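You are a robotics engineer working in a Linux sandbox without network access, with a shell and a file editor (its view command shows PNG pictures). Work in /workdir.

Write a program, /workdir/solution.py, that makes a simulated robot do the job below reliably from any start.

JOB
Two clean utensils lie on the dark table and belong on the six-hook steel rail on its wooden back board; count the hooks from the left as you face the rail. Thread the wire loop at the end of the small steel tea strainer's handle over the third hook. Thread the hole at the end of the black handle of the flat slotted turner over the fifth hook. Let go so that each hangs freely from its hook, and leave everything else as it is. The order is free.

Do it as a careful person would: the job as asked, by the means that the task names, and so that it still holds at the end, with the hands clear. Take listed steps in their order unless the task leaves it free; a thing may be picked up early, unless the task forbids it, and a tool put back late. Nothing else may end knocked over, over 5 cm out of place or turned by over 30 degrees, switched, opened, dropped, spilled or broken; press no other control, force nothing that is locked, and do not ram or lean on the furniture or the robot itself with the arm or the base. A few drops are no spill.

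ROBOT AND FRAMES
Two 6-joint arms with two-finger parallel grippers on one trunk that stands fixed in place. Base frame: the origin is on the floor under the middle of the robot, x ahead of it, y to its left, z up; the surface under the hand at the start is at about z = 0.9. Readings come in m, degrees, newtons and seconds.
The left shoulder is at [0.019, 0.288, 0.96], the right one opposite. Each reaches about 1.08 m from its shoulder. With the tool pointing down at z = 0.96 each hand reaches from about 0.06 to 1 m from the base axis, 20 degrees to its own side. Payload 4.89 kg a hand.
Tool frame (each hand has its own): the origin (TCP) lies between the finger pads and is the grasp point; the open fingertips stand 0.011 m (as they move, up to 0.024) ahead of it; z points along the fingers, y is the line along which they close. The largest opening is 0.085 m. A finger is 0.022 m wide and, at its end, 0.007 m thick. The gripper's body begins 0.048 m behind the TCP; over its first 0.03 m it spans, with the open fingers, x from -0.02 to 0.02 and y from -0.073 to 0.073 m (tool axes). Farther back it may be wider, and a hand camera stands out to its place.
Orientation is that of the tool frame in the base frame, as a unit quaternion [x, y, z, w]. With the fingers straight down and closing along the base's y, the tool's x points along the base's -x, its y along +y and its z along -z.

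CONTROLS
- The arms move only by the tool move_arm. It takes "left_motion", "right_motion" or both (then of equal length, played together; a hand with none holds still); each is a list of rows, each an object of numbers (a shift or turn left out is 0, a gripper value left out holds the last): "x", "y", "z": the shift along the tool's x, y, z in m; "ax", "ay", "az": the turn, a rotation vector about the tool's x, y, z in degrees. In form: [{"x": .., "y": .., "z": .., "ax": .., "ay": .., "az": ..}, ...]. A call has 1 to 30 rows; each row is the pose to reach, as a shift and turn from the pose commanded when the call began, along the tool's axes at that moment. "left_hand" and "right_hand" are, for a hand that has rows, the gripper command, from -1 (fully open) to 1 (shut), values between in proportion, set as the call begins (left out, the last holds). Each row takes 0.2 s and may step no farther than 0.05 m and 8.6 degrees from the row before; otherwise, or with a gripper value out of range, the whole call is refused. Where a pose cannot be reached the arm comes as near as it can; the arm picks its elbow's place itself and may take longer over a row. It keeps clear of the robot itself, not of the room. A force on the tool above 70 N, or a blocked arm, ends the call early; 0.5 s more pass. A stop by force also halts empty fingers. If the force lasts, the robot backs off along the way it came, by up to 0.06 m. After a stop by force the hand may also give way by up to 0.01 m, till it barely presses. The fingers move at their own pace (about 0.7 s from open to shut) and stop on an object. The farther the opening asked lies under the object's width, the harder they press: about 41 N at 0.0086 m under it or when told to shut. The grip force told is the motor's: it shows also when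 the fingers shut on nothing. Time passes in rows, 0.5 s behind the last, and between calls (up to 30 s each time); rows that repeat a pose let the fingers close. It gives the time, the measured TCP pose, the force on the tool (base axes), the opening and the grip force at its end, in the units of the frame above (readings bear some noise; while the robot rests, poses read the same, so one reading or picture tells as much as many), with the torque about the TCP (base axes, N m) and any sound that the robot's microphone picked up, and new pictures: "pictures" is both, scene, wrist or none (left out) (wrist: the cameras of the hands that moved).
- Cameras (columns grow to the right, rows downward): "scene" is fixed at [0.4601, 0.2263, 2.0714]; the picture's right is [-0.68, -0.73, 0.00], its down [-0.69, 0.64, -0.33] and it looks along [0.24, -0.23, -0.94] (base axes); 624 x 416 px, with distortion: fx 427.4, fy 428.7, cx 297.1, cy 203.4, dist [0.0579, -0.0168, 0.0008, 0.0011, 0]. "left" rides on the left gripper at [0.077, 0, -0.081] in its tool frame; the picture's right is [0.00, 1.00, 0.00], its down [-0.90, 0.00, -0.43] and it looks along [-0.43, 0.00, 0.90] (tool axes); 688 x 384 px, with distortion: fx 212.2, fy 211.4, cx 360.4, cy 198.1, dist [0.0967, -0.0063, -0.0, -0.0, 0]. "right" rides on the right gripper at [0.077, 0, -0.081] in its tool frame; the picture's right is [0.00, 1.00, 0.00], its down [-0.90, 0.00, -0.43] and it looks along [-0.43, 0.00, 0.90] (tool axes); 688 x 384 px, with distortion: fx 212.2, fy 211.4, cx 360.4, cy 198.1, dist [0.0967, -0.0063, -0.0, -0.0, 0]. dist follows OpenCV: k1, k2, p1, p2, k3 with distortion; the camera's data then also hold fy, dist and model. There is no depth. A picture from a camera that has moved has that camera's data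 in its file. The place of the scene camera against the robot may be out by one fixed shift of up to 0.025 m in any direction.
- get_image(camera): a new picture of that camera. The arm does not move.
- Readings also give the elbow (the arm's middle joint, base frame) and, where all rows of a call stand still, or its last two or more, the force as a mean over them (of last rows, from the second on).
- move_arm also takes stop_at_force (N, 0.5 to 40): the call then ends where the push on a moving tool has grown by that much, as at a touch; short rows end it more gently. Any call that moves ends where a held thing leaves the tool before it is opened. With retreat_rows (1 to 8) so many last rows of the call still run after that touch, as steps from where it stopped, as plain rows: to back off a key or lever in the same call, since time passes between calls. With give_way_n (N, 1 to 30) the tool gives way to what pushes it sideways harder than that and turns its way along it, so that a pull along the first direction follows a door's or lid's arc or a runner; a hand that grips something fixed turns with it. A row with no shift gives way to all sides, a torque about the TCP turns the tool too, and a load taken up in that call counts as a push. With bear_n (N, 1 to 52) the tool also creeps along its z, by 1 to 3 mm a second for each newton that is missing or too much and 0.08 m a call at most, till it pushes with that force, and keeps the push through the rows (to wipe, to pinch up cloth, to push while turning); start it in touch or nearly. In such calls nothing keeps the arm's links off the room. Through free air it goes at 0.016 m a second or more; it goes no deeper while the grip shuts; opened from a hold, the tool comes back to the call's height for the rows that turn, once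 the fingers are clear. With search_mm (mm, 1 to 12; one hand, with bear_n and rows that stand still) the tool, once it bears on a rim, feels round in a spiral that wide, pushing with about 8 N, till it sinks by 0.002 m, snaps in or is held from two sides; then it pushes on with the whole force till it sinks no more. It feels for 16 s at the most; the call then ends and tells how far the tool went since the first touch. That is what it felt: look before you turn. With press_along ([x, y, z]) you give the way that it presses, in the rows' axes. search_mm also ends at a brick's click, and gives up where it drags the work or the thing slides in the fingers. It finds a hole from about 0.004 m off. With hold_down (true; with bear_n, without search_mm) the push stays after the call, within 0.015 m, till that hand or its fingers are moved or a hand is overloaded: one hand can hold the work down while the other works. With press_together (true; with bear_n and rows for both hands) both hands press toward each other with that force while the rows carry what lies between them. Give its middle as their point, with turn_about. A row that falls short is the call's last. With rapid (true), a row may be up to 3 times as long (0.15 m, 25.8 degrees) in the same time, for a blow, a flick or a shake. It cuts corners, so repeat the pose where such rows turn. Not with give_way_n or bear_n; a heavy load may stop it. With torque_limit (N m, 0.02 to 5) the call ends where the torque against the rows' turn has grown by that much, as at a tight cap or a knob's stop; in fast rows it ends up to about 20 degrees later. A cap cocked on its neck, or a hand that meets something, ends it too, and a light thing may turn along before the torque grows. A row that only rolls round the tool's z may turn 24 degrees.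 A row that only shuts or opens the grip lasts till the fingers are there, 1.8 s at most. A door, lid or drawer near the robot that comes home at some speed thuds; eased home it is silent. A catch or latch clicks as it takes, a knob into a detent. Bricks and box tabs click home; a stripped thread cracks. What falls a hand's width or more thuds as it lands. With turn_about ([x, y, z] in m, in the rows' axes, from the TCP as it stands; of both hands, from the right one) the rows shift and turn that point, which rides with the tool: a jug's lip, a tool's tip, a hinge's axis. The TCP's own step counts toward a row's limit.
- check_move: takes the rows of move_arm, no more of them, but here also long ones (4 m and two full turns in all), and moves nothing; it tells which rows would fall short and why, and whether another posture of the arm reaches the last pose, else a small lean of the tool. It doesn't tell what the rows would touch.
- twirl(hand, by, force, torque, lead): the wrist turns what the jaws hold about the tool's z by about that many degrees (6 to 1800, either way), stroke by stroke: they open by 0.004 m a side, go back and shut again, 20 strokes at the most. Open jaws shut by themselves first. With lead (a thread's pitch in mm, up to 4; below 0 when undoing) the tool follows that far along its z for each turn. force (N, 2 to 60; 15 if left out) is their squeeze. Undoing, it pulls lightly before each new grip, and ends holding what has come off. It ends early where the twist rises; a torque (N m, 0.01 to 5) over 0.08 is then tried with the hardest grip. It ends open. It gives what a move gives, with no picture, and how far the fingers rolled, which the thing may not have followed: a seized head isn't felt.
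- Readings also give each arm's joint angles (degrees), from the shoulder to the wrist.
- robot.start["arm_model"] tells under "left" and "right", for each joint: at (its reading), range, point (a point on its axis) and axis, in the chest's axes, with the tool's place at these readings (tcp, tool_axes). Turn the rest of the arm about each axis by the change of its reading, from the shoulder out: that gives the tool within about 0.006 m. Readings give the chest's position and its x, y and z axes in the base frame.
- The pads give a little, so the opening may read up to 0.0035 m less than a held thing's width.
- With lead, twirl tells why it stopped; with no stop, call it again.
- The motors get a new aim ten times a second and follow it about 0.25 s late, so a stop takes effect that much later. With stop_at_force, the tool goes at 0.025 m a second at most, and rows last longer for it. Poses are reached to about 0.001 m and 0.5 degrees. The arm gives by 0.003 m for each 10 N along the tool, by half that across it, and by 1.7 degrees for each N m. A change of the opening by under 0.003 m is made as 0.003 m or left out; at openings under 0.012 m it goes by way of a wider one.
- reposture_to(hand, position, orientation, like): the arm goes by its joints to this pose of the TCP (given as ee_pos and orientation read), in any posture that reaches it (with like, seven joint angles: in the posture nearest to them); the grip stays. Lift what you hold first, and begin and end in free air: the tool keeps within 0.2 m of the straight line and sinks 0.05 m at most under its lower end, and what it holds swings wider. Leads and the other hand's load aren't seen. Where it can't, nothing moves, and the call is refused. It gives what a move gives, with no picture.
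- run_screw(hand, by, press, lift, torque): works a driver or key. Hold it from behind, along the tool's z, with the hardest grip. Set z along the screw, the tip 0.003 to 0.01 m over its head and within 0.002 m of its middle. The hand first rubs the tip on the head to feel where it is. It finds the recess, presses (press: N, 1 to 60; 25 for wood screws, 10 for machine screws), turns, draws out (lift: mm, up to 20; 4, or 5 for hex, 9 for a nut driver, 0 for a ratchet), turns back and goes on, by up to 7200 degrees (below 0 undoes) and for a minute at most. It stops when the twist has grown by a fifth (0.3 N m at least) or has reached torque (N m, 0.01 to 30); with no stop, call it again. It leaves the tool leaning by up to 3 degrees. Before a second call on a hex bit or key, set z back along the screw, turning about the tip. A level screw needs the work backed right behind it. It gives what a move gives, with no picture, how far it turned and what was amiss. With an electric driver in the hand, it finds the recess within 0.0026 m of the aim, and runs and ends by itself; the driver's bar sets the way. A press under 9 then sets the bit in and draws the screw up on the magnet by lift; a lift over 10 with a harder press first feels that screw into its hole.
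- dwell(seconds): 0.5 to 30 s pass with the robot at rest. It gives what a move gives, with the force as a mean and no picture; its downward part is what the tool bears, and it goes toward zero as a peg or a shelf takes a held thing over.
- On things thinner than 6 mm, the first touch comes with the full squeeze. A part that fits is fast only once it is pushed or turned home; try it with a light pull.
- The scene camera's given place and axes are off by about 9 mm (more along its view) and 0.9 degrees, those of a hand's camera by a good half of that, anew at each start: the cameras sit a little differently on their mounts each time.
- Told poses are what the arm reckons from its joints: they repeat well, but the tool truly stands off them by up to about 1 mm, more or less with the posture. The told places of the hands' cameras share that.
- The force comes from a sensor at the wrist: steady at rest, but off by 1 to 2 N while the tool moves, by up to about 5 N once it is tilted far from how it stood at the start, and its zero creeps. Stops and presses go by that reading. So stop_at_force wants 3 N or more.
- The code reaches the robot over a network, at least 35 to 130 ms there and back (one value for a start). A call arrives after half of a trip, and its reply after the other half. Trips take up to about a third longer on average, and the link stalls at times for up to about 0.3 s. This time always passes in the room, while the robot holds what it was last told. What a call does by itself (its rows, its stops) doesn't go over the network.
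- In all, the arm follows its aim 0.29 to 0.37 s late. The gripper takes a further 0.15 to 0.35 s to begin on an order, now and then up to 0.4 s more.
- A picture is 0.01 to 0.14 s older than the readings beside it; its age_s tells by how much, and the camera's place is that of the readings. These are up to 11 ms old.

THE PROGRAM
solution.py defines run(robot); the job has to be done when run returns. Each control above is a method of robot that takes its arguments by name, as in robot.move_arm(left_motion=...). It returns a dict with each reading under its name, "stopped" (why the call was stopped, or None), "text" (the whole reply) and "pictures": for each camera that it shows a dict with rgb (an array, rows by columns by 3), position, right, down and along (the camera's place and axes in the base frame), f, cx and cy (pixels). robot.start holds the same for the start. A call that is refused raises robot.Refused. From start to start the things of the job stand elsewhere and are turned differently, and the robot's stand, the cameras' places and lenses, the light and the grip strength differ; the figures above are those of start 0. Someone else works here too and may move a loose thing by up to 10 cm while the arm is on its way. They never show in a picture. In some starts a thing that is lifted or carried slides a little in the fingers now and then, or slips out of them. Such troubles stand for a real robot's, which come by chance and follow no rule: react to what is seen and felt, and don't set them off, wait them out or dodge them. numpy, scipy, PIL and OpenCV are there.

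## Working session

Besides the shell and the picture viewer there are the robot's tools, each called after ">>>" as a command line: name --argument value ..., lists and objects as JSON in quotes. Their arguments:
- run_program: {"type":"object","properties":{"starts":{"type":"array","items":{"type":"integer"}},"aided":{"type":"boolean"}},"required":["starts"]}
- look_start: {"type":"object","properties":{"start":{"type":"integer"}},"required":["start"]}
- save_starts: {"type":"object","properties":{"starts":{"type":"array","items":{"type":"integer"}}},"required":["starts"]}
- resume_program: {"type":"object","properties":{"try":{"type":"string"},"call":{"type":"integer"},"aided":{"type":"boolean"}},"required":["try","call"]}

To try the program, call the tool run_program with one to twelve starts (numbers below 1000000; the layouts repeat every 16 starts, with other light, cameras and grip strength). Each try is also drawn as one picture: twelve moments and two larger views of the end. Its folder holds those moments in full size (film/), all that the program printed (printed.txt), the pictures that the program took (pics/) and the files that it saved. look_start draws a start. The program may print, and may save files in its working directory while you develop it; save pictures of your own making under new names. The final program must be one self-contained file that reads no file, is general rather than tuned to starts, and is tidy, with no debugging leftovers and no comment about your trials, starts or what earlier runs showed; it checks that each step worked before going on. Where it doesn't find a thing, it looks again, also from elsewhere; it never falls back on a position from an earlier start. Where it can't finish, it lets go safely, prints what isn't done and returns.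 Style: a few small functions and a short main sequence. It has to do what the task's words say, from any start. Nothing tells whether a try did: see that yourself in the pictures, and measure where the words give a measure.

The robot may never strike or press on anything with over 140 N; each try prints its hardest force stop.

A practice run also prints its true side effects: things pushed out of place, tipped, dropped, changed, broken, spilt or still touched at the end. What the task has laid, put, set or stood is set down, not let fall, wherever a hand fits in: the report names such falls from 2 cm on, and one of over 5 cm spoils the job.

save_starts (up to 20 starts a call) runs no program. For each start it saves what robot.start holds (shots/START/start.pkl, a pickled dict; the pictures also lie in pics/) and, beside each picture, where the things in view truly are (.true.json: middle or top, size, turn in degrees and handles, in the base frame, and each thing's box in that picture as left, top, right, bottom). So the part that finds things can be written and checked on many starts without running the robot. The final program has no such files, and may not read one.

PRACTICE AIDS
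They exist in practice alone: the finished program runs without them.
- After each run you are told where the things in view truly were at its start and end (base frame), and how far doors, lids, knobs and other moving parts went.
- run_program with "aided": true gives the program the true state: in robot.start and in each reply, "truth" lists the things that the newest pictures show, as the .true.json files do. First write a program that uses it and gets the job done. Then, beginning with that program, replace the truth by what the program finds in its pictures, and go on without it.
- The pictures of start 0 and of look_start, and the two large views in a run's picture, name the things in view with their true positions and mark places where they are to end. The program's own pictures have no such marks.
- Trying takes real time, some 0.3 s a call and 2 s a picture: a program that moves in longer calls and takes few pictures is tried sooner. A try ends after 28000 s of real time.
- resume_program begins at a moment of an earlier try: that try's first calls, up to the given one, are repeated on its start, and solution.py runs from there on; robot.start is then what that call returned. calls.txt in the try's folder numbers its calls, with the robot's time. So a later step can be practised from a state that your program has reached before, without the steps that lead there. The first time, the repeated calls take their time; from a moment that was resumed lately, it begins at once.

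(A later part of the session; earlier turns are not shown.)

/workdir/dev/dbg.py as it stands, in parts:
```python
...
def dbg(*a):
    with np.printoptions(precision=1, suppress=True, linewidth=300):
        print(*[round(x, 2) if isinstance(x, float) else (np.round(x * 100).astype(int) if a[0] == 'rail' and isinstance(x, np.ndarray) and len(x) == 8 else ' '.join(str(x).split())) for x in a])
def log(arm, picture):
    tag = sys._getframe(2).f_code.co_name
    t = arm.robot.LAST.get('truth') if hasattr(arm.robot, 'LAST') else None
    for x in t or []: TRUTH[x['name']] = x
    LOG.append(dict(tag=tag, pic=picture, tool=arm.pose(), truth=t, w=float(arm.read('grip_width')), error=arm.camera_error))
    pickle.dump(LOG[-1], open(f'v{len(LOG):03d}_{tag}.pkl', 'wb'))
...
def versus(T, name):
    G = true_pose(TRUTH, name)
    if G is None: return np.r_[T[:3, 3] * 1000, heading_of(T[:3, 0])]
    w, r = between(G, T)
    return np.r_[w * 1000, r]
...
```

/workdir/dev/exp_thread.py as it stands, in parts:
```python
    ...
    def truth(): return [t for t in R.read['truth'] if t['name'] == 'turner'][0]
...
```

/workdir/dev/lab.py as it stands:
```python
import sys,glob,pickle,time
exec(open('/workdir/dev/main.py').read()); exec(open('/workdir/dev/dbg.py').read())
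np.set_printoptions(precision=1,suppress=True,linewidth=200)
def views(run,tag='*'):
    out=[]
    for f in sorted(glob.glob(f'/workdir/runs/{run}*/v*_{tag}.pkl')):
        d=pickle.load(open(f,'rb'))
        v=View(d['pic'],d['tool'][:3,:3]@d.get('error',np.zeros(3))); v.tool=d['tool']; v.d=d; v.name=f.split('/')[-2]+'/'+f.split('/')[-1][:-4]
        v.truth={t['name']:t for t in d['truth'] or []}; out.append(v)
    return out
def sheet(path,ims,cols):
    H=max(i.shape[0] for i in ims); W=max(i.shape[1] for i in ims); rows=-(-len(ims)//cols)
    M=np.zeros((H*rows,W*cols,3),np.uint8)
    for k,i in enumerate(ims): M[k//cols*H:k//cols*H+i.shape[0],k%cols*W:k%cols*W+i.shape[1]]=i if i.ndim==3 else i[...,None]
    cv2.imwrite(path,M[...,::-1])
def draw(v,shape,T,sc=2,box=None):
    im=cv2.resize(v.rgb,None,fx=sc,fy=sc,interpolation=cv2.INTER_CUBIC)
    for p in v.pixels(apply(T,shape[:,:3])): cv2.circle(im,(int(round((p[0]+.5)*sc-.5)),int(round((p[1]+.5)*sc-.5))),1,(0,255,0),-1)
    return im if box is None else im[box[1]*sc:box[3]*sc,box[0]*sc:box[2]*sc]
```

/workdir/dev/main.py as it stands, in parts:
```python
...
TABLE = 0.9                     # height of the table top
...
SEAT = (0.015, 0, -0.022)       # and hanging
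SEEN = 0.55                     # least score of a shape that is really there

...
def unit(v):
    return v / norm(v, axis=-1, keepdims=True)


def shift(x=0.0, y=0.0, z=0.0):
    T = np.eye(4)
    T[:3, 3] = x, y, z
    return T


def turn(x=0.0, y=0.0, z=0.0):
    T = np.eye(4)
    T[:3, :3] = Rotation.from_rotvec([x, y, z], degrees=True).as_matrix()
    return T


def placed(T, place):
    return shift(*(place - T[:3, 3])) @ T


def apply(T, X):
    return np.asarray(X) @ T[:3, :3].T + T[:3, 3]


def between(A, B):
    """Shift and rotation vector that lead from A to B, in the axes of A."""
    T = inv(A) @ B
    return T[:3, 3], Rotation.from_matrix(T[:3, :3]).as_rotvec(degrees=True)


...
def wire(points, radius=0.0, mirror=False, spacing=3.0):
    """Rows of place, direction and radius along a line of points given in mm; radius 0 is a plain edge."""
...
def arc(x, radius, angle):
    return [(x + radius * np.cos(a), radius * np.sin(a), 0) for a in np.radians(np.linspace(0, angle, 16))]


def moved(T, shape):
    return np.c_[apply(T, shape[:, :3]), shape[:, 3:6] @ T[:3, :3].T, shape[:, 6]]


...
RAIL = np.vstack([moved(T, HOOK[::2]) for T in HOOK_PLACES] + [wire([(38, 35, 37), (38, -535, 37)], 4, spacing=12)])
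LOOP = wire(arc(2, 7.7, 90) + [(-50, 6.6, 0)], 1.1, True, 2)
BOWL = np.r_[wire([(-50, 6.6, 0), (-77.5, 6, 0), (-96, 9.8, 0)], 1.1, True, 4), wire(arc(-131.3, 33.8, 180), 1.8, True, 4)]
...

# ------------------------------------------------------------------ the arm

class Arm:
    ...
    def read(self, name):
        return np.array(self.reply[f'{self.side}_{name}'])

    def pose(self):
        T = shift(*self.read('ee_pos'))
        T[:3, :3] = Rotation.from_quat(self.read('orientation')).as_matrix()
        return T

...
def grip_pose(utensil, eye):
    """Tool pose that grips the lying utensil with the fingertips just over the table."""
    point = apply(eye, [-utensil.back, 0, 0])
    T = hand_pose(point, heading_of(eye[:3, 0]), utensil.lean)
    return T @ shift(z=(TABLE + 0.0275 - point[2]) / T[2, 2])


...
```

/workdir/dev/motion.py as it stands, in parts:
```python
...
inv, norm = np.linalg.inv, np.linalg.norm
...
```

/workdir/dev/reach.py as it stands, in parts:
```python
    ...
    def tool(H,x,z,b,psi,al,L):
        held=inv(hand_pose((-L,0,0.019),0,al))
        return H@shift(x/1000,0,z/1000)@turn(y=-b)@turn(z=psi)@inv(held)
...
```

View /workdir/view/a.png

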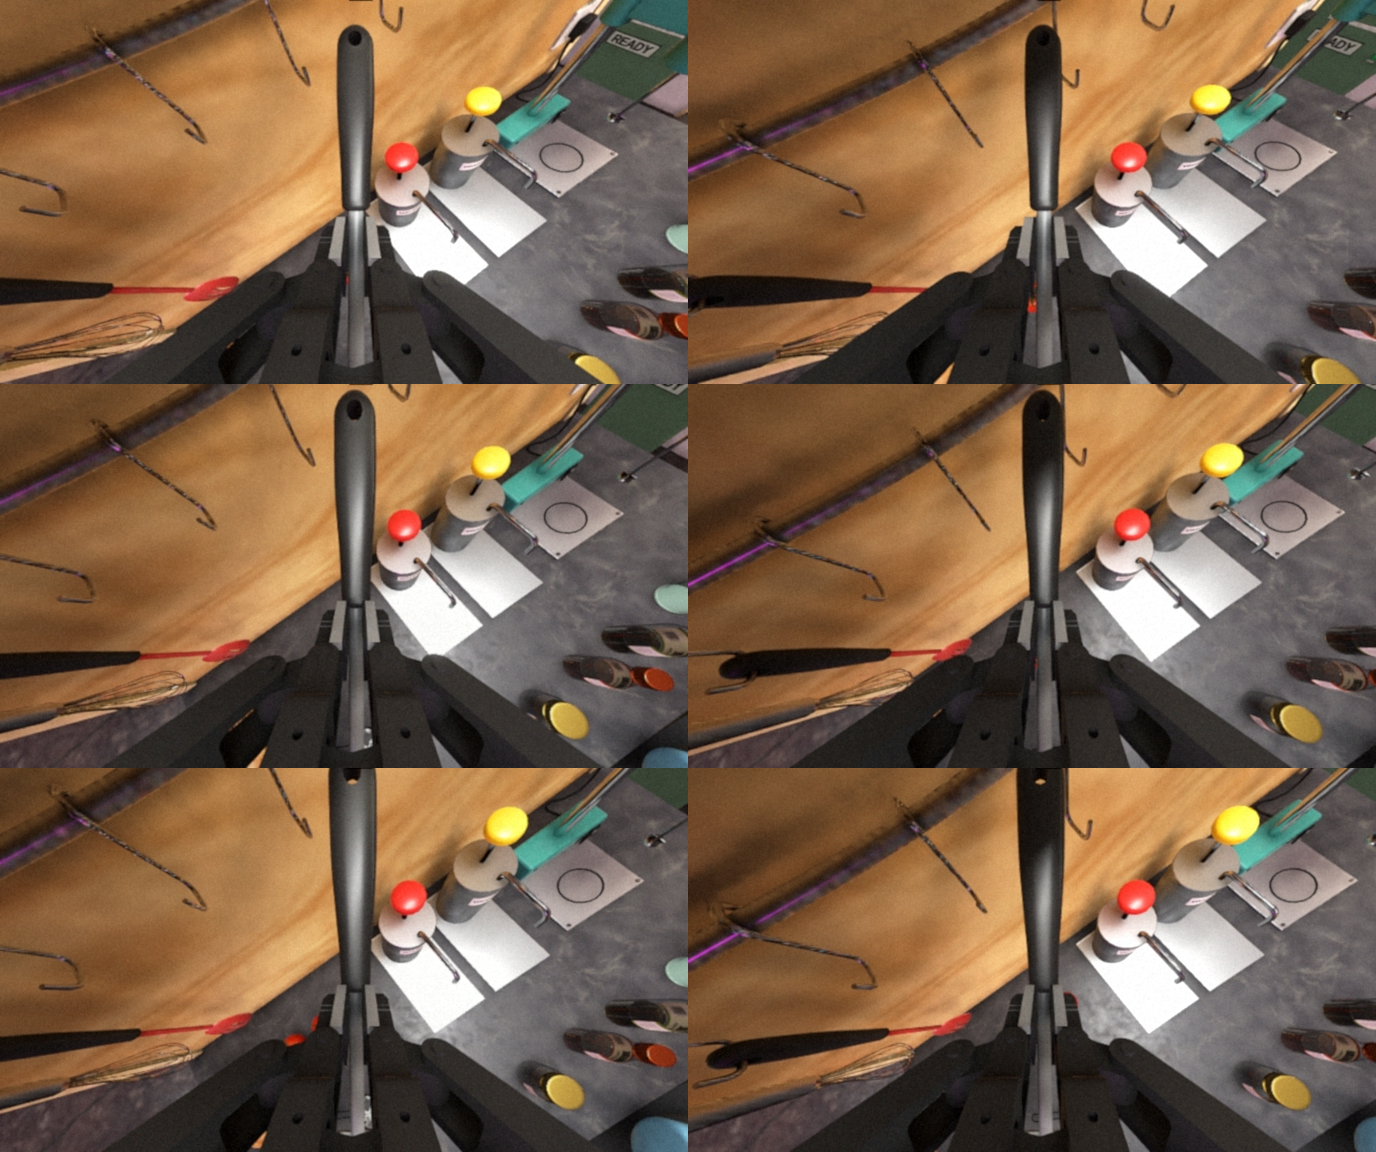

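```bash
cd /workdir/dev; python3 - <<'EOF'
from lab import *
a={v.name[-13:].split('/')[-1][:4] if False else v.name.split('/')[1][:4]:v for v in views('020_start1')}
b={v.name.split('/')[1][:4]:v for v in views('020_start2')}
vs=[a['v009'],a['v013'],a['v015'],a['v032'],a['v038'],a['v043'],b['v007'],b['v008']]
sheet('/workdir/view/a.png',[v.rgb for v in vs],2)
for v in vs:
    print(v.name, {k:(t['centre'],t['yaw'],t['tilt'],t['foot_top_z']) for k,t in v.truth.items() if k in('turner','tea strainer')})
EOF
```

```text
020_start1/v009_find {'tea strainer': ([0.488, 0.168, 0.924], -95.0, 3, [0.898, 0.949]), 'turner': ([0.373, 0.282, 0.91], -45.0, 0, [0.9, 0.919])}
020_start1/v013_find {'tea strainer': ([0.488, 0.173, 0.924], -96.0, 3, [0.898, 0.949]), 'turner': ([0.371, 0.284, 0.91], -44.0, 0, [0.9, 0.919])}
020_start1/v015_find {'tea strainer': ([0.488, 0.173, 0.924], -96.0, 3, [0.898, 0.949]), 'turner': ([0.371, 0.284, 0.91], -44.0, 0, [0.9, 0.919])}
020_start1/v032_find {'tea strainer': ([0.501, 0.188, 0.924], -109.0, 3, [0.898, 0.949]), 'turner': ([0.716, 0.019, 0.943], 147.0, 15, [0.893, 0.994])}
020_start1/v038_find {'tea strainer': ([0.799, 0.153, 1.274], -2.0, 99, [1.179, 1.369]), 'turner': ([0.716, 0.019, 0.943], 147.0, 15, [0.893, 0.994])}
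020_start1/v043_hover {'tea strainer': ([0.799, 0.153, 1.274], -2.0, 99, [1.179, 1.369]), 'turner': ([0.716, 0.019, 0.943], 147.0, 15, [0.893, 0.994])}
020_start2/v007_find {'tea strainer': ([0.41, -0.095, 0.924], 148.0, 1, [0.9, 0.948]), 'turner': ([0.471, 0.294, 0.91], 108.0, 0, [0.9, 0.919])}
020_start2/v008_hover {'tea strainer': ([0.41, -0.095, 0.924], 148.0, 1, [0.9, 0.948]), 'turner': ([0.471, 0.294, 0.91], 108.0, 0, [0.9, 0.919])}
```

View /workdir/view/a.png

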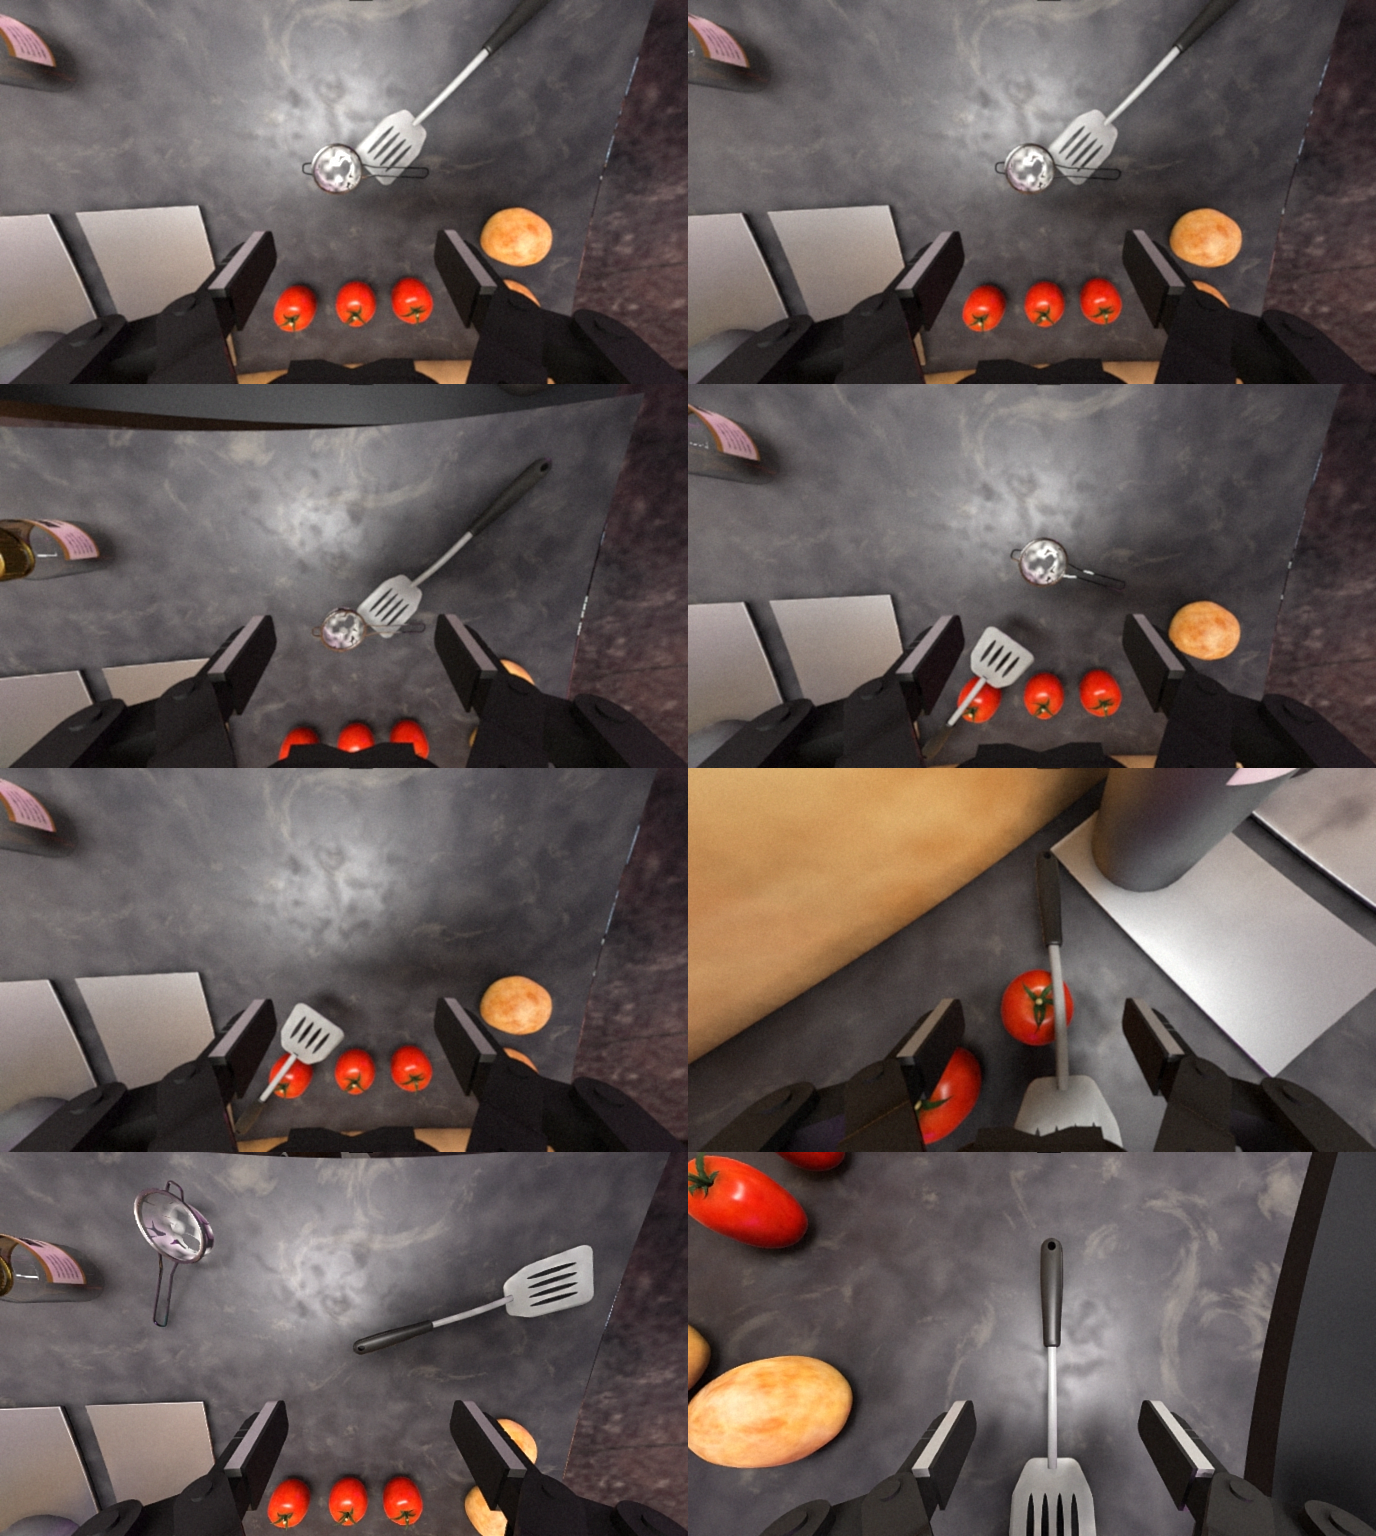

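```bash
cd /workdir/dev; ls ../runs/*/v*.pkl | sed 's/.*runs\///; s/\/v[0-9]*_/ /' | sort | uniq -c | awk '{printf "%s %s %s; ", $2,$3,$1}'; python3 - <<'EOF'
from lab import *
vs=[v for r in ('019','020') for v in views(r,'sight') if v.d['w']>0.015]
print(len(vs))
sheet('/workdir/view/a.png',[cv2.resize(v.rgb[60:260,270:450],None,fx=2,fy=2,interpolation=cv2.INTER_CUBIC) for v in vs],5)
print([v.name for v in vs])
EOF
```

```text
005_start0 cal.pkl 10; 005_start0 obj.pkl 8; 005_start0 rail.pkl 4; 006_start0 at.pkl 1; 006_start0 far.pkl 1; 006_start0 obs.pkl 1; 006_start0 over.pkl 1; 006_start0 pre.pkl 1; 006_start0 shut.pkl 1; 006_start0 side.pkl 2; 006_start0 up.pkl 1; 007_start0 over.pkl 1; 010_start0 in.pkl 4; 010_start0 obs.pkl 5; 013_start0 end.pkl 1; 013_start0 far.pkl 1; 013_start0 pre.pkl 1; 013_start0 shut.pkl 1; 013_start0 side.pkl 2; 014_start0 back.pkl 1; 014_start0 end.pkl 2; 014_start0 open.pkl 1; 015_start0 back.pkl 1; 015_start0 end.pkl 2; 015_start0 open.pkl 1; 015_start0 pivot.pkl 1; 016_start0 rail.pkl 3; 016_start0 table.pkl 4; 016_start0 teahigh.pkl 2; 016_start0 teahung.pkl 1; 016_start0 teaon.pkl 1; 016_start0 teapre.pkl 2; 016_start0 teashut.pkl 1; 016_start0 teaside.pkl 3; 016_start0 turhigh.pkl 1; 016_start0 turpre.pkl 1; 016_start0 turshut.pkl 1; 017_start0 final.pkl 1; 017_start0 rail.pkl 3; 017_start0 table.pkl 4; 017_start0 teahigh.pkl 1; 017_start0 teahung.pkl 1; 017_start0 teaon.pkl 1; 017_start0 teapre.pkl 1; 017_start0 teashut.pkl 1; 017_start0 teaside.pkl 3; 017_start0 turhigh.pkl 1; 017_start0 turhung.pkl 1; 017_start0 turpre.pkl 1; 017_start0 turshut.pkl 1; 017_start0 turside.pkl 3; 018_start0 probe.pkl 1; 018_start0 table.pkl 1; 018_start0 teahigh.pkl 1; 018_start0 teapre.pkl 1; 018_start0 teashut.pkl 1; 019_start0 calibrate.pkl 1;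 019_start0 find.pkl 2; 019_start0 find_rail.pkl 3; 019_start0 hangs.pkl 2; 019_start0 hover.pkl 2; 019_start0 sight.pkl 4; 020_start1 calibrate.pkl 1; 020_start1 find.pkl 78; 020_start1 find_rail.pkl 3; 020_start1 hangs.pkl 1; 020_start1 hover.pkl 14; 020_start1 sight.pkl 10; 020_start2 calibrate.pkl 1; 020_start2 find.pkl 28; 020_start2 find_rail.pkl 3; 020_start2 hover.pkl 24; 020_start3 calibrate.pkl 1; 020_start3 find.pkl 3; 020_start3 find_rail.pkl 3; 020_start3 hangs.pkl 2; 020_start3 hover.pkl 2; 020_start3 sight.pkl 6; 020_start4 calibrate.pkl 1; 020_start4 find.pkl 4; 020_start4 find_rail.pkl 3; 020_start4 hangs.pkl 2; 020_start4 hover.pkl 2; 020_start4 sight.pkl 4; 10
['019_start0/v007_sight', '019_start0/v008_sight', '020_start1/v035_sight', '020_start1/v036_sight', '020_start3/v007_sight', '020_start3/v008_sight', '020_start3/v009_sight', '020_start3/v010_sight', '020_start4/v009_sight', '020_start4/v010_sight']
```

View /workdir/view/a.png

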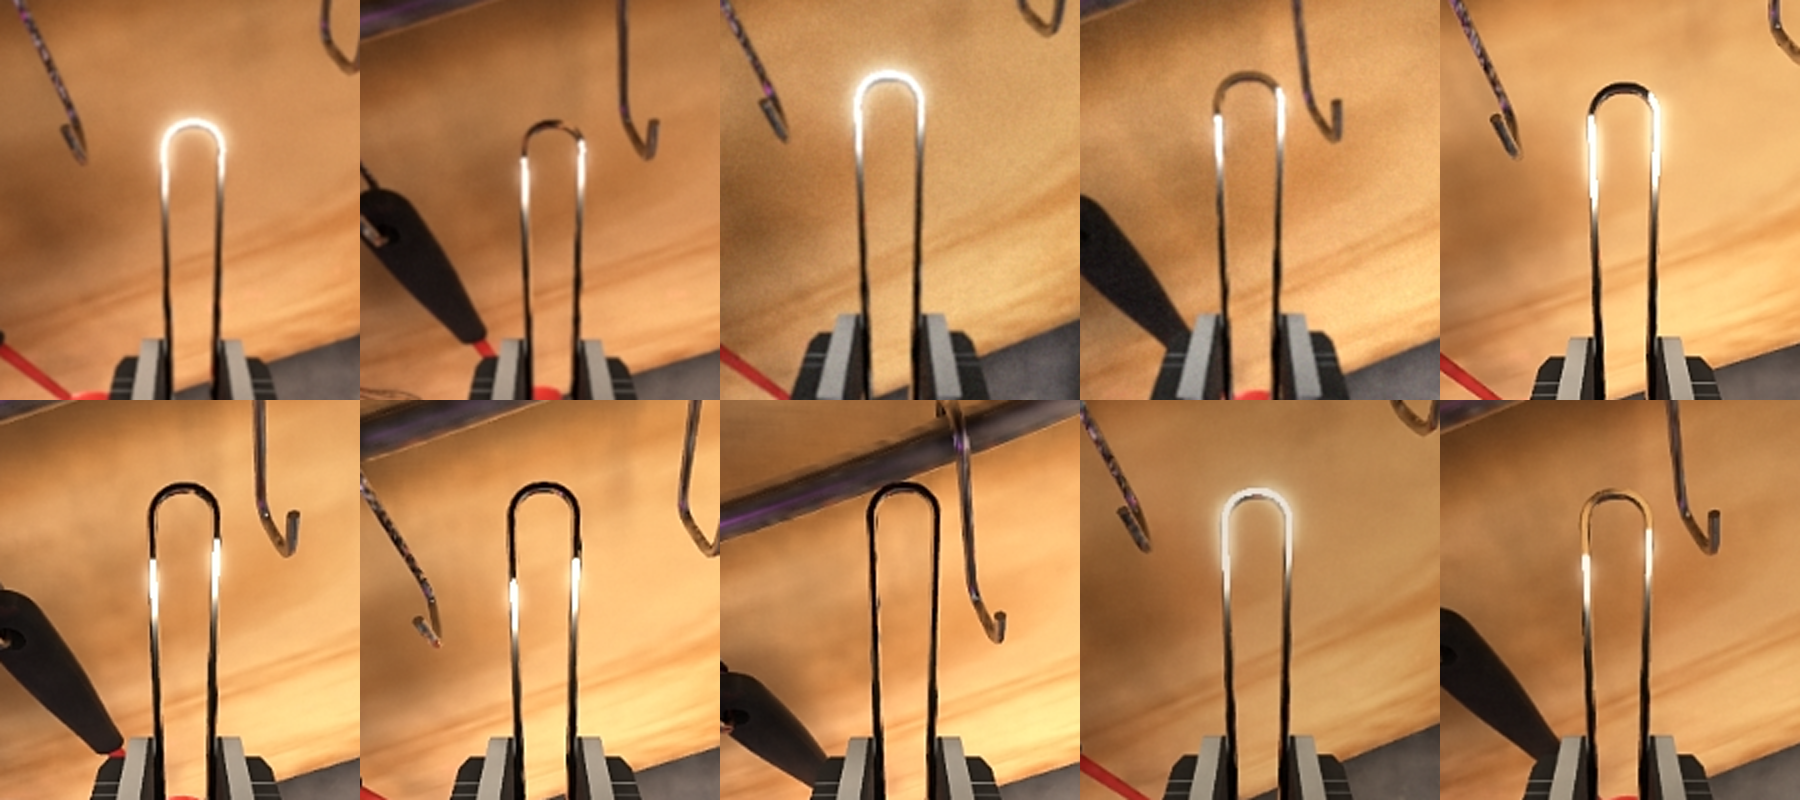

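```bash
cd /workdir/dev; cp main.py main_v020.py; python3 - <<'EOF'
s=open('main.py').read()
a=s.index("LOOP = wire("); b=s.index("# ------------------------------------------------------------------ the arm")
new='''STRAINER_PARTS = (
    wire(arc(2, 7.7, 90) + [(-3, 7.6, 0)], 1.1, True, 1.5),
    wire([(-3, 7.6, 0), (-48, 6.6, 0)], 1.1, True),
    np.r_[wire([(-50, 6.6, 0), (-77.5, 6, 0), (-96, 9.8, 0)], 1.1, True, 4), wire(arc(-131.3, 33.8, 180), 1.8, True, 4)])
TURNER_PARTS = (
    wire(arc(0, 11.6, 90) + [(-8, 11.9, 0)], mirror=True, spacing=2),
    wire([(-8, 11.9, 0), (-20, 12.2, 0), (-42, 12, 0), (-80, 10, 0), (-111, 8.3, 0), (-111, 0, 0)], mirror=True),
    np.r_[wire([(-112, 0, 0), (-170, 0, -1), (-200, 0, -6), (-215, 0, -13)], 4.3),
          wire([(-217, 6, -15), (-217, 15, -15), (-222, 24, -15), (-246, 36.5, -16), (-309, 38, -15),
                (-316, 35, -14), (-319, 28, -14), (-319, 0, -14)], mirror=True, spacing=5),
          wire([(-254, 6.5, -16), (-295, 6.5, -15)], 2.2, True, 5),
          wire([(-254, 19.5, -16), (-295, 19.5, -15)], 2.2, True, 5)])


class Utensil(NamedTuple):
    name: str
    hook: int           # counted from the left
    parts: tuple        # shapes of the handle's end, of the handle and of the rest
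    height: float       # of the eye over the table, as it lies
    slope: float        # of the handle, as it lies
    back: float         # from the eye to the grip
    width: float        # opening that the grip reads there
    lean: float         # of the hand at the grip, so that the camera sees the eye
    tilts: tuple        # of the handle as the eye goes over the tip, and when it has come round the bend
    give: float         # how far the eye yields across the handle, m per N
    aloft: tuple        # place of the eye in the hook's frame from which the camera sees both


STRAINER = Utensil('tea strainer', 3, STRAINER_PARTS, 0.0036, 14, 0.066, 0.0175, 10, (35, 81), 0.0003, (-0.025, 0, 0.01))
TURNER = Utensil('slotted turner', 5, TURNER_PARTS, 0.0065, 3.5, 0.133, 0.0088, 35, (12, 66), 0.0005, (-0.01, 0, 0.025))


# ------------------------------------------------------------------ matching shapes to pictures

def blur(image, sigma):
    return cv2.GaussianBlur(image, (0, 0), sigma)


def sample(image, pixels):
    return cv2.remap(image, pixels, None, cv2.INTER_LINEAR)


def edges(rgb, spread):
    """Strength of the edges against the contrast nearby, times cosine and sine of twice their direction."""
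    down, right = np.gradient(blur(np.log(rgb.astype(np.float32) + 25), 0.7), axis=(0, 1))
    field = np.dstack([(down ** 2 - right ** 2).sum(2), -2 * (down * right).sum(2)])
    field = blur(field, spread) / (blur((down ** 2 + right ** 2).sum(2), spread + 2) + 0.002)[..., None]
    return field / np.sqrt(norm(field, axis=2, keepdims=True) + 0.3)


def doubled(directions):
    x, y = directions.T
    return np.c_[x * x - y * y, 2 * x * y]


class View:
    """A picture with the pose and lens of its camera; error is by how much the camera's told place is off."""

    def __init__(self, picture, error):
        self.rgb, self.dist = picture['rgb'], picture['dist']
        self.fields = {spread: edges(self.rgb, spread) for spread in SPREADS}
        self.focal, self.centre = np.array([picture['f'], picture['fy']]), np.array([picture['cx'], picture['cy']])
        self.pose = shift(*(picture['position'] - error))
        self.pose[:3, :3] = Rotation.from_matrix(np.c_[picture['right'], picture['down'], picture['along']]).as_matrix()

    def pixels(self, X):
        c = (X - self.pose[:3, 3]) @ self.pose[:3, :3]
        flat = c[..., :2] / np.maximum(c[..., 2:], 1e-3)
        r2 = np.minimum((flat ** 2).sum(-1, keepdims=True), 5.0)
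        return (flat * (1 + self.dist[0] * r2 + self.dist[1] * r2 ** 2) * self.focal + self.centre).astype(np.float32)

    def support(self, shape, spread):
        """How well the edges bear out each row of a shape in the base frame: about 1 if it is there, 0 if not."""
        P, along, radius = shape[:, :3], shape[:, 3:6], shape[:, 6:]
        side = unit(np.cross(along, P - self.pose[:3, 3])) * radius
        pixels = self.pixels(np.stack([P + side, P - side, P + side + 0.001 * along]))
        return (sample(self.fields[spread], pixels[:2]).mean(0) * doubled(unit(pixels[2] - pixels[0] + 1e-6))).sum(1)


class Match(NamedTuple):
    score: float        # of the part that is borne out least
    pose: np.ndarray


def best(matches):
    return max(matches, key=lambda match: match.score)


def refine(views, parts, pose, free):
    """Move pose along its free axes (0 to 2 shift, 3 to 5 turn) till the parts fit the views."""
    def varied(x):
        v = np.zeros(6)
        v[free] = x
        return pose @ shift(*v[:3] / 1000) @ turn(*v[3:] / 2)

    def scores(x):
        support = np.mean([view.support(moved(varied(x), shape), spread) for view in views], 0)
        return np.bincount(labels, support) / np.bincount(labels)

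    shape, labels = np.vstack(parts), np.repeat(range(len(parts)), [len(part) for part in parts])
    x = np.zeros(len(free))
    for spread in SPREADS:
        options = dict(initial_simplex=x + spread * np.eye(len(x) + 1, len(x)), xatol=0.05, fatol=1e-3)
        x = minimize(lambda x: -scores(x).mean(), x, method='Nelder-Mead', options=options).x
    return Match(scores(x).min(), varied(x))


def edge_volume(views, box, xs, ys, zs):
    """The views' edges, cast on a stack of planes in the frame box and summed."""
    volume = np.zeros((len(zs), 2, len(ys), len(xs)), np.float32)
    for view in views:
        soft = blur(view.rgb, 0.4 * (xs[1] - xs[0]) * view.focal[0] / norm(view.pose[:3, 3] - box[:3, 3]))
        for layer, z in zip(volume, zs):
            pixels = view.pixels(apply(box, np.stack(np.broadcast_arrays(xs, ys[:, None], z), -1)))
            inside = cv2.erode(sample(np.ones(soft.shape[:2], np.float32), pixels), np.ones((7, 7)))
            layer += np.moveaxis(edges(sample(soft, pixels), 1.3), 2, 0) * inside
    return volume


def search(views, parts, box, reach, cell, stances, count):
    """Try the parts in each stance at every cell within reach of the middle of box, whose z faces the cameras.

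    Gives the count best poses that lie apart."""
    cell = np.array([cell, cell, 2.5 * cell])
    shapes = [moved(placed(inv(box) @ stance, np.zeros(3)), np.vstack(parts)) for stance in stances]
    steps = [np.round(rows[:, :3] / cell).astype(int) for rows in shapes]
    labels = np.repeat(range(len(parts)), [len(part) for part in parts])
    low, high, half = np.min(steps, (0, 1)), np.max(steps, (0, 1)), np.round(reach / cell).astype(int)
    volume = edge_volume(views, box, *(np.arange(a, b + 1) * size for a, b, size in zip(low - half, high + half, cell)))
    nx, ny, nz = 2 * half + 1
    merits = np.zeros((len(stances), nz, ny, nx), np.float32)
    for merit, rows, step in zip(merits, shapes, steps):
        totals = np.zeros((len(parts), nz, ny, nx), np.float32)
        for label, (i, j, k), (cos, sin) in zip(labels, step - low, doubled(rows[:, 3:5]).tolist()):
            block = volume[k:k + nz, :, j:j + ny, i:i + nx]
            totals[label] += cos * block[:, 0] + sin * block[:, 1]
        merit += np.maximum(totals, 0).prod(0)
    poses = []
    for _ in range(count):
        s, k, j, i = np.unravel_index(merits.argmax(), merits.shape)
        poses.append(placed(stances[s], apply(box, ((i, j, k) - half) * cell)))
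        merits[:, :, max(j - 6, 0):j + 7, max(i - 6, 0):i + 7] = 0
    return poses


def locate(views, parts, guess, reach, free, turns=(np.eye(4),)):
    """The match of a thing that is within reach of guess."""
    poses = search(views, parts, placed(views[0].pose, guess[:3, 3]), reach, 0.001, [guess @ T for T in turns], 2)
    return best(refine(views, parts, pose, free) for pose in poses)


'''
s=s[:a]+new+s[b:]
s=s.replace("SEEN = 0.55 ","SPREADS = (2.5, 1.2, 0.6)       # pixels over which edges are spread, from the rough fit to the fine one\nSEEN = 0.55 ")
open('main.py','w').write(s)
EOF
cat > t4.py <<'EOF'
from lab import *
vs=[v for r in ('019','020') for v in views(r,'sight') if v.d['w']>0.005]
for v in vs:
    u=STRAINER if v.d['w']>0.015 else TURNER
    eye=shift(0.5,0,TABLE+u.height)@turn(y=u.slope); held=inv(grip_pose(u,eye))@eye
    t=time.process_time()
    m=locate([v],u.parts[:2],v.tool@held,0.025,[0,1,2,4],[turn(y=p) for p in range(-18,19,6)])
    dbg(v.name,u.name,versus.__globals__['TRUTH'].update(v.truth),versus(m.pose,u.name),float(m.score),'slid',np.hstack(between(v.tool@held,m.pose))*[1000,1000,1000,1,1,1],time.process_time()-t)
EOF
python3 t4.py
```

```text
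019_start0/v007_sight tea strainer None [-1.6 -1.2 5.3 12.4 -7.2 -0.9] 1.04 slid [-1.3 -0.2 6. -0. -7.7 -0. ] 0.12
019_start0/v008_sight tea strainer None [-2.1 0. 4.3 12.6 -6.2 0. ] 0.79 slid [-1.8 0.1 6. 0. -7.3 -0. ] 0.13
019_start0/v012_sight slotted turner None [-0.5 -1.1 4.4 6.6 -3.8 0.1] 1.31 slid [-1.8 -0.5 2.9 -0. -3.6 0. ] 0.2
019_start0/v013_sight slotted turner None [-0.5 -1.1 3.9 6.2 -6.1 -0.1] 1.21 slid [-2.2 -0.4 2.4 0. -5.9 -0. ] 0.19
020_start1/v024_sight slotted turner None [-3.6 -0. 5.9 7.2 -4.5 0.1] 1.29 slid [-7.6 0.5 4.2 -0. -7.7 0. ] 0.18
020_start1/v025_sight slotted turner None [-2.7 0.1 5.7 7.3 -6.1 0.1] 1.3 slid [-7.7 0.4 3.6 -0. -9. 0. ] 0.18
020_start1/v026_sight slotted turner None [1.1 0.2 4.6 7.2 0.7 0.7] 1.21 slid [-14.1 0.2 19.1 -0. -11.7 0. ] 0.19
020_start1/v027_sight slotted turner None [ 1.1 -0.5 3.7 7.1 0.7 0.2] 1.15 slid [-14.5 -0.1 18.9 -0. -12.3 -0. ] 0.18
020_start1/v028_sight slotted turner None [ 5.8 8.4 -26. 7.6 -11.9 -0.6] 0.65 slid [ -3.8 5.8 6.9 -0. -32. -0. ] 0.21
020_start1/v029_sight slotted turner None [-25.3 1.9 -47.3 6.7 -21.6 -1.4] 0.73 slid [-26. -2.8 -22.7 -0. -41.9 0. ] 0.2
020_start1/v035_sight tea strainer None [-3. -2.2 5.1 14.6 -2.3 -0.5] 1.03 slid [-3.2 -0.1 10.3 0. -7. 0. ] 0.13
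020_start1/v036_sight tea strainer None [-4.3 -3.3 8.1 13.8 -6.5 -1.5] 1.01 slid [-4.5 -0.4 11.4 -0. -9.2 -0. ] 0.12
020_start3/v007_sight tea strainer None [ -3.7 -0.2 4.3 12.3 -10.7 -0.8] 0.86 slid [ -1.6 0.8 5.8 0. -11.4 0. ] 0.12
020_start3/v008_sight tea strainer None [-0.3 0.1 -1. 12.4 4. 0.3] 1.0 slid [ 1.7 0.4 0.4 -0. 3.4 -0. ] 0.11
020_start3/v009_sight tea strainer None [-0.9 -0.1 -1.4 12. 3.7 0.4] 0.99 slid [ 0.8 0.5 1.6 -0. 2.2 0. ] 0.11
020_start3/v010_sight tea strainer None [-0.9 -1. -0.5 12. 3.2 -0.6] 0.96 slid [ 1.1 0.8 2. -0. 2.3 -0. ] 0.11
020_start3/v015_sight slotted turner None [-0.7 -0.4 2.5 6.3 -2.8 0.1] 1.39 slid [-1.3 0.5 2.6 -0. -2.9 -0. ] 0.2
020_start3/v016_sight slotted turner None [-0.3 0.6 2.8 6.1 -3.1 0.6] 1.38 slid [-1.1 0.4 2.6 0. -3. 0. ] 0.2
020_start4/v009_sight tea strainer None [ 0.3 2. -0.5 15.5 5. 1.7] 0.93 slid [ 1.1 0.6 1.6 -0. 3.4 0. ] 0.11
020_start4/v010_sight tea strainer None [-1.3 0.4 1.5 14.6 -0.3 -0. ] 0.72 slid [-0.5 0.3 2.5 0. -0.5 -0. ] 0.11
020_start4/v014_sight slotted turner None [-1.3 0.4 3.2 7.2 -3.4 0.1] 1.36 slid [-0.9 0.3 4.2 0. -3.8 0. ] 0.19
020_start4/v015_sight slotted turner None [-0.5 0.2 3.9 7.2 -3.1 0.2] 1.2 slid [-1.1 0.3 4.3 -0. -3.5 0. ] 0.19
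```

```bash
cd /workdir/dev; cat > t4.py <<'EOF'
from lab import *
vs=[v for r in ('019','020') for v in views(r,'sight') if v.d['w']>0.015]
u=STRAINER
for r1,r2 in ((1.1,1.1),(1.3,1.2),(1.45,1.3),(1.6,1.4)):
  parts=(wire(arc(2, 7.6, 90) + [(-3, 7.7, 0)], r1, True, 1.5), wire([(-3, 7.7, 0),(-15,7.7,0), (-48, 6.7, 0)], r2, True))
  print(r1,r2)
  for v in vs:
    eye=shift(0.5,0,TABLE+u.height)@turn(y=u.slope); held=inv(grip_pose(u,eye))@eye
    m=locate([v],parts,v.tool@held,0.025,[0,1,2,4],[turn(y=p) for p in range(-18,19,6)])
    dbg(v.name,float(m.score),'slid',(np.hstack(between(v.tool@held,m.pose))*[1000,1000,1000,1,1,1])[[0,1,2,4]])
EOF
python3 t4.py
```

```text
1.1 1.1
019_start0/v007_sight 1.03 slid [-0.5 -0.3 3.9 -9.6]
019_start0/v008_sight 0.76 slid [-0.2 0. 2.1 -0.8]
020_start1/v035_sight 1.01 slid [ -3.4 -0.1 10.4 -15.4]
020_start1/v036_sight 0.98 slid [ -3.9 -0.4 10.1 -10.9]
020_start3/v007_sight 0.86 slid [ -1.4 0.8 5.3 -14.3]
020_start3/v008_sight 0.98 slid [ 2.3 0.4 -1.1 2.2]
020_start3/v009_sight 0.94 slid [ 2.3 0.5 -1.1 4.3]
020_start3/v010_sight 0.91 slid [ 1.4 0.7 1.2 -0.9]
020_start4/v009_sight 0.91 slid [ 0.5 0.6 2. -5.4]
020_start4/v010_sight 0.73 slid [ 0.2 0.3 0.9 -3. ]
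1.3 1.2
019_start0/v007_sight 0.98 slid [-0.3 -0.2 3.3 -8.3]
019_start0/v008_sight 0.76 slid [-0.8 0. 3.5 -8.9]
020_start1/v035_sight 0.93 slid [-2. -0. 8.3 -8.7]
020_start1/v036_sight 0.93 slid [ -3.7 -0.3 9.6 -10.8]
020_start3/v007_sight 0.79 slid [ -1.1 0.8 4.6 -13.6]
020_start3/v008_sight 0.89 slid [ 2.3 0.4 -1.5 2.2]
020_start3/v009_sight 0.89 slid [ 0.6 0.5 1.2 -4.7]
020_start3/v010_sight 0.82 slid [1.7 0.8 0. 1. ]
020_start4/v009_sight 0.8 slid [ 2.3 0.7 -1. 1.1]
020_start4/v010_sight 0.7 slid [ 0.9 0.3 -0.2 0.5]
1.45 1.3
019_start0/v007_sight 0.92 slid [ -0.4 -0.2 3.6 -11.1]
019_start0/v008_sight 0.71 slid [-0.7 -0.1 3. -7.2]
020_start1/v035_sight 0.86 slid [ -1.9 0. 8.3 -11.6]
020_start1/v036_sight 0.84 slid [ -4.2 -0.4 10.4 -15.8]
020_start3/v007_sight 0.76 slid [ 2.4 0.8 -2.3 -0.6]
020_start3/v008_sight 0.83 slid [ 3.3 0.3 -3.8 3.4]
020_start3/v009_sight 0.82 slid [ 2.7 0.4 -2.8 4.1]
020_start3/v010_sight 0.74 slid [ 2.2 0.8 -1.3 1.1]
020_start4/v009_sight 0.74 slid [ 2.6 0.7 -1.5 0.6]
020_start4/v010_sight 0.65 slid [ 1.4 0.3 -1.3 1.1]
1.6 1.4
019_start0/v007_sight 0.87 slid [ 0.8 -0.3 1.4 -9.5]
019_start0/v008_sight 0.62 slid [ 0.3 -0. 0.8 1.1]
020_start1/v035_sight 0.81 slid [-0.1 0. 5.4 -3.9]
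020_start1/v036_sight 0.74 slid [-0.6 -0.2 4.3 0.6]
020_start3/v007_sight 0.71 slid [ 2.7 0.8 -3.5 -1.2]
020_start3/v008_sight 0.76 slid [ 3.8 0.3 -5.3 2.7]
020_start3/v009_sight 0.76 slid [ 3.5 0.4 -4.9 4.2]
020_start3/v010_sight 0.69 slid [ 4.3 0.8 -5.5 5.4]
020_start4/v009_sight 0.69 slid [ 3. 0.7 -2.1 0.1]
020_start4/v010_sight 0.58 slid [ 1.8 0.4 -2.1 1.1]
```

```bash
cd /workdir/dev; cat > t4.py <<'EOF'
from lab import *
vs=[v for r in ('019','020') for v in views(r,'sight') if v.d['w']>0.005]
for v in vs:
    u=STRAINER if v.d['w']>0.015 else TURNER
    parts=u.parts[:2]
    eye=shift(0.5,0,TABLE+u.height)@turn(y=u.slope); held=inv(grip_pose(u,eye))@eye
    f=lambda m:(round(float(m.score),2),(np.hstack(between(v.tool@held,m.pose))*[1000,1000,1000,1,1,1])[[0,1,2,4]])
    m=locate([v],parts,v.tool@held,0.025,[0,1,2,4],[turn(y=p) for p in range(-18,19,6)])
    a=locate([v],parts,v.tool@held,0.025,[0,1,2])
    g=v.tool@held@shift(-u.back)
    x,y,z=apply(inv(g),m.pose[:3,3])
    b=refine([v],[moved(shift(u.back),p) for p in parts],g@turn(y=-np.degrees(np.arctan2(z,x)))@shift(np.hypot(x,z)-u.back,y),[0,1,4])
    b=Match(b.score,b.pose@shift(u.back))
    dbg(v.name,u.name[:3],*f(m),'A',*f(a),'B',*f(b))
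EOF
python3 t4.py
```

```text
019_start0/v007_sight tea 1.04 [-1.3 -0.2 6. -7.7] A 1.03 [-0.1 -0.2 3.4 0. ] B 1.04 [-1.1 -0.2 5.8 -5.1]
019_start0/v008_sight tea 0.79 [-1.8 0.1 6. -7.3] A 0.79 [-0.7 0.1 3.8 0. ] B 0.79 [-1.1 0.1 4.3 -3.8]
019_start0/v012_sight slo 1.31 [-1.8 -0.5 2.9 -3.6] A 1.26 [-0. -0.5 2. -0. ] B 1.29 [-2.1 -0.4 3.5 -1.5]
019_start0/v013_sight slo 1.21 [-2.2 -0.4 2.4 -5.9] A 1.15 [-0.4 -0.3 1.5 0. ] B 1.14 [-2.3 -0.2 3.2 -1.4]
020_start1/v024_sight slo 1.29 [-7.6 0.5 4.2 -7.7] A 1.11 [-6.2 0.5 4.2 0. ] B 1.17 [-7.8 0.5 5.1 -2.3]
020_start1/v025_sight slo 1.3 [-7.7 0.4 3.6 -9. ] A 1.21 [-1.7 0.3 0.2 0. ] B 1.18 [-7.6 0.2 4.7 -2.1]
020_start1/v026_sight slo 1.21 [-14.1 0.2 19.1 -11.7] A 1.04 [-4.8 0.2 14.2 -0. ] B 1.2 [-13.8 0.1 19.2 -9.2]
020_start1/v027_sight slo 1.15 [-14.5 -0.1 18.9 -12.3] A 0.97 [-5.5 -0.2 14.4 -0. ] B 1.12 [-13.9 -0.2 19. -9.1]
020_start1/v028_sight slo 0.65 [ -3.8 5.8 6.9 -32. ] A 0.54 [ 25.4 -2.9 -10. -0. ] B 0.4 [16.2 5.6 -4. 2.1]
020_start1/v029_sight slo 0.73 [-26. -2.8 -22.7 -41.9] A 0.42 [ -5.7 -1.9 -41.7 0. ] B 0.25 [ 10. -2.8 -54.2 22.1]
020_start1/v035_sight tea 1.03 [-3.2 -0.1 10.3 -7. ] A 1.03 [-1.9 -0.1 8.6 -0. ] B 1.03 [-3.3 -0.1 10.5 -9.5]
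020_start1/v036_sight tea 1.01 [-4.5 -0.4 11.4 -9.2] A 0.98 [-3.2 -0.4 9.4 0. ] B 1.0 [ -4.5 -0.4 11.3 -10.4]
020_start3/v007_sight tea 0.86 [ -1.6 0.8 5.8 -11.4] A 0.86 [ 0.4 0.8 2.4 -0. ] B 0.86 [-0.3 0.8 3.7 -3.2]
020_start3/v008_sight tea 1.0 [1.7 0.4 0.4 3.4] A 0.98 [ 1.1 0.4 1.3 -0. ] B 0.99 [ 1.5 0.3 0.4 -0.3]
020_start3/v009_sight tea 0.99 [0.8 0.5 1.6 2.2] A 1.0 [ 0. 0.5 3.1 -0. ] B 0.99 [-0.6 0.5 4.1 -3.6]
020_start3/v010_sight tea 0.96 [1.1 0.8 2. 2.3] A 0.96 [ 0.7 0.8 2.6 -0. ] B 0.96 [ 0.2 0.8 3.4 -3. ]
020_start3/v015_sight slo 1.39 [-1.3 0.5 2.6 -2.9] A 1.34 [-1.3 0.5 2.9 -0. ] B 1.37 [-1.7 0.5 3.1 -1.3]
020_start3/v016_sight slo 1.38 [-1.1 0.4 2.6 -3. ] A 1.35 [0.7 0.5 1.6 0. ] B 1.34 [-1.5 0.4 3.1 -1.3]
020_start4/v009_sight tea 0.93 [1.1 0.6 1.6 3.4] A 0.92 [ 0.6 0.6 2.5 -0. ] B 0.92 [ 0.4 0.6 2.5 -2.2]
020_start4/v010_sight tea 0.72 [-0.5 0.3 2.5 -0.5] A 0.73 [-0.3 0.3 2.2 0. ] B 0.71 [-1.1 0.3 3.8 -3.3]
020_start4/v014_sight slo 1.36 [-0.9 0.3 4.2 -3.8] A 1.32 [ 0.4 0.3 3.8 -0. ] B 1.37 [-1.2 0.3 4.7 -2.1]
020_start4/v015_sight slo 1.2 [-1.1 0.3 4.3 -3.5] A 1.17 [ 0.6 0.3 3.6 -0. ] B 1.19 [-1.2 0.3 4.7 -2.1]
```

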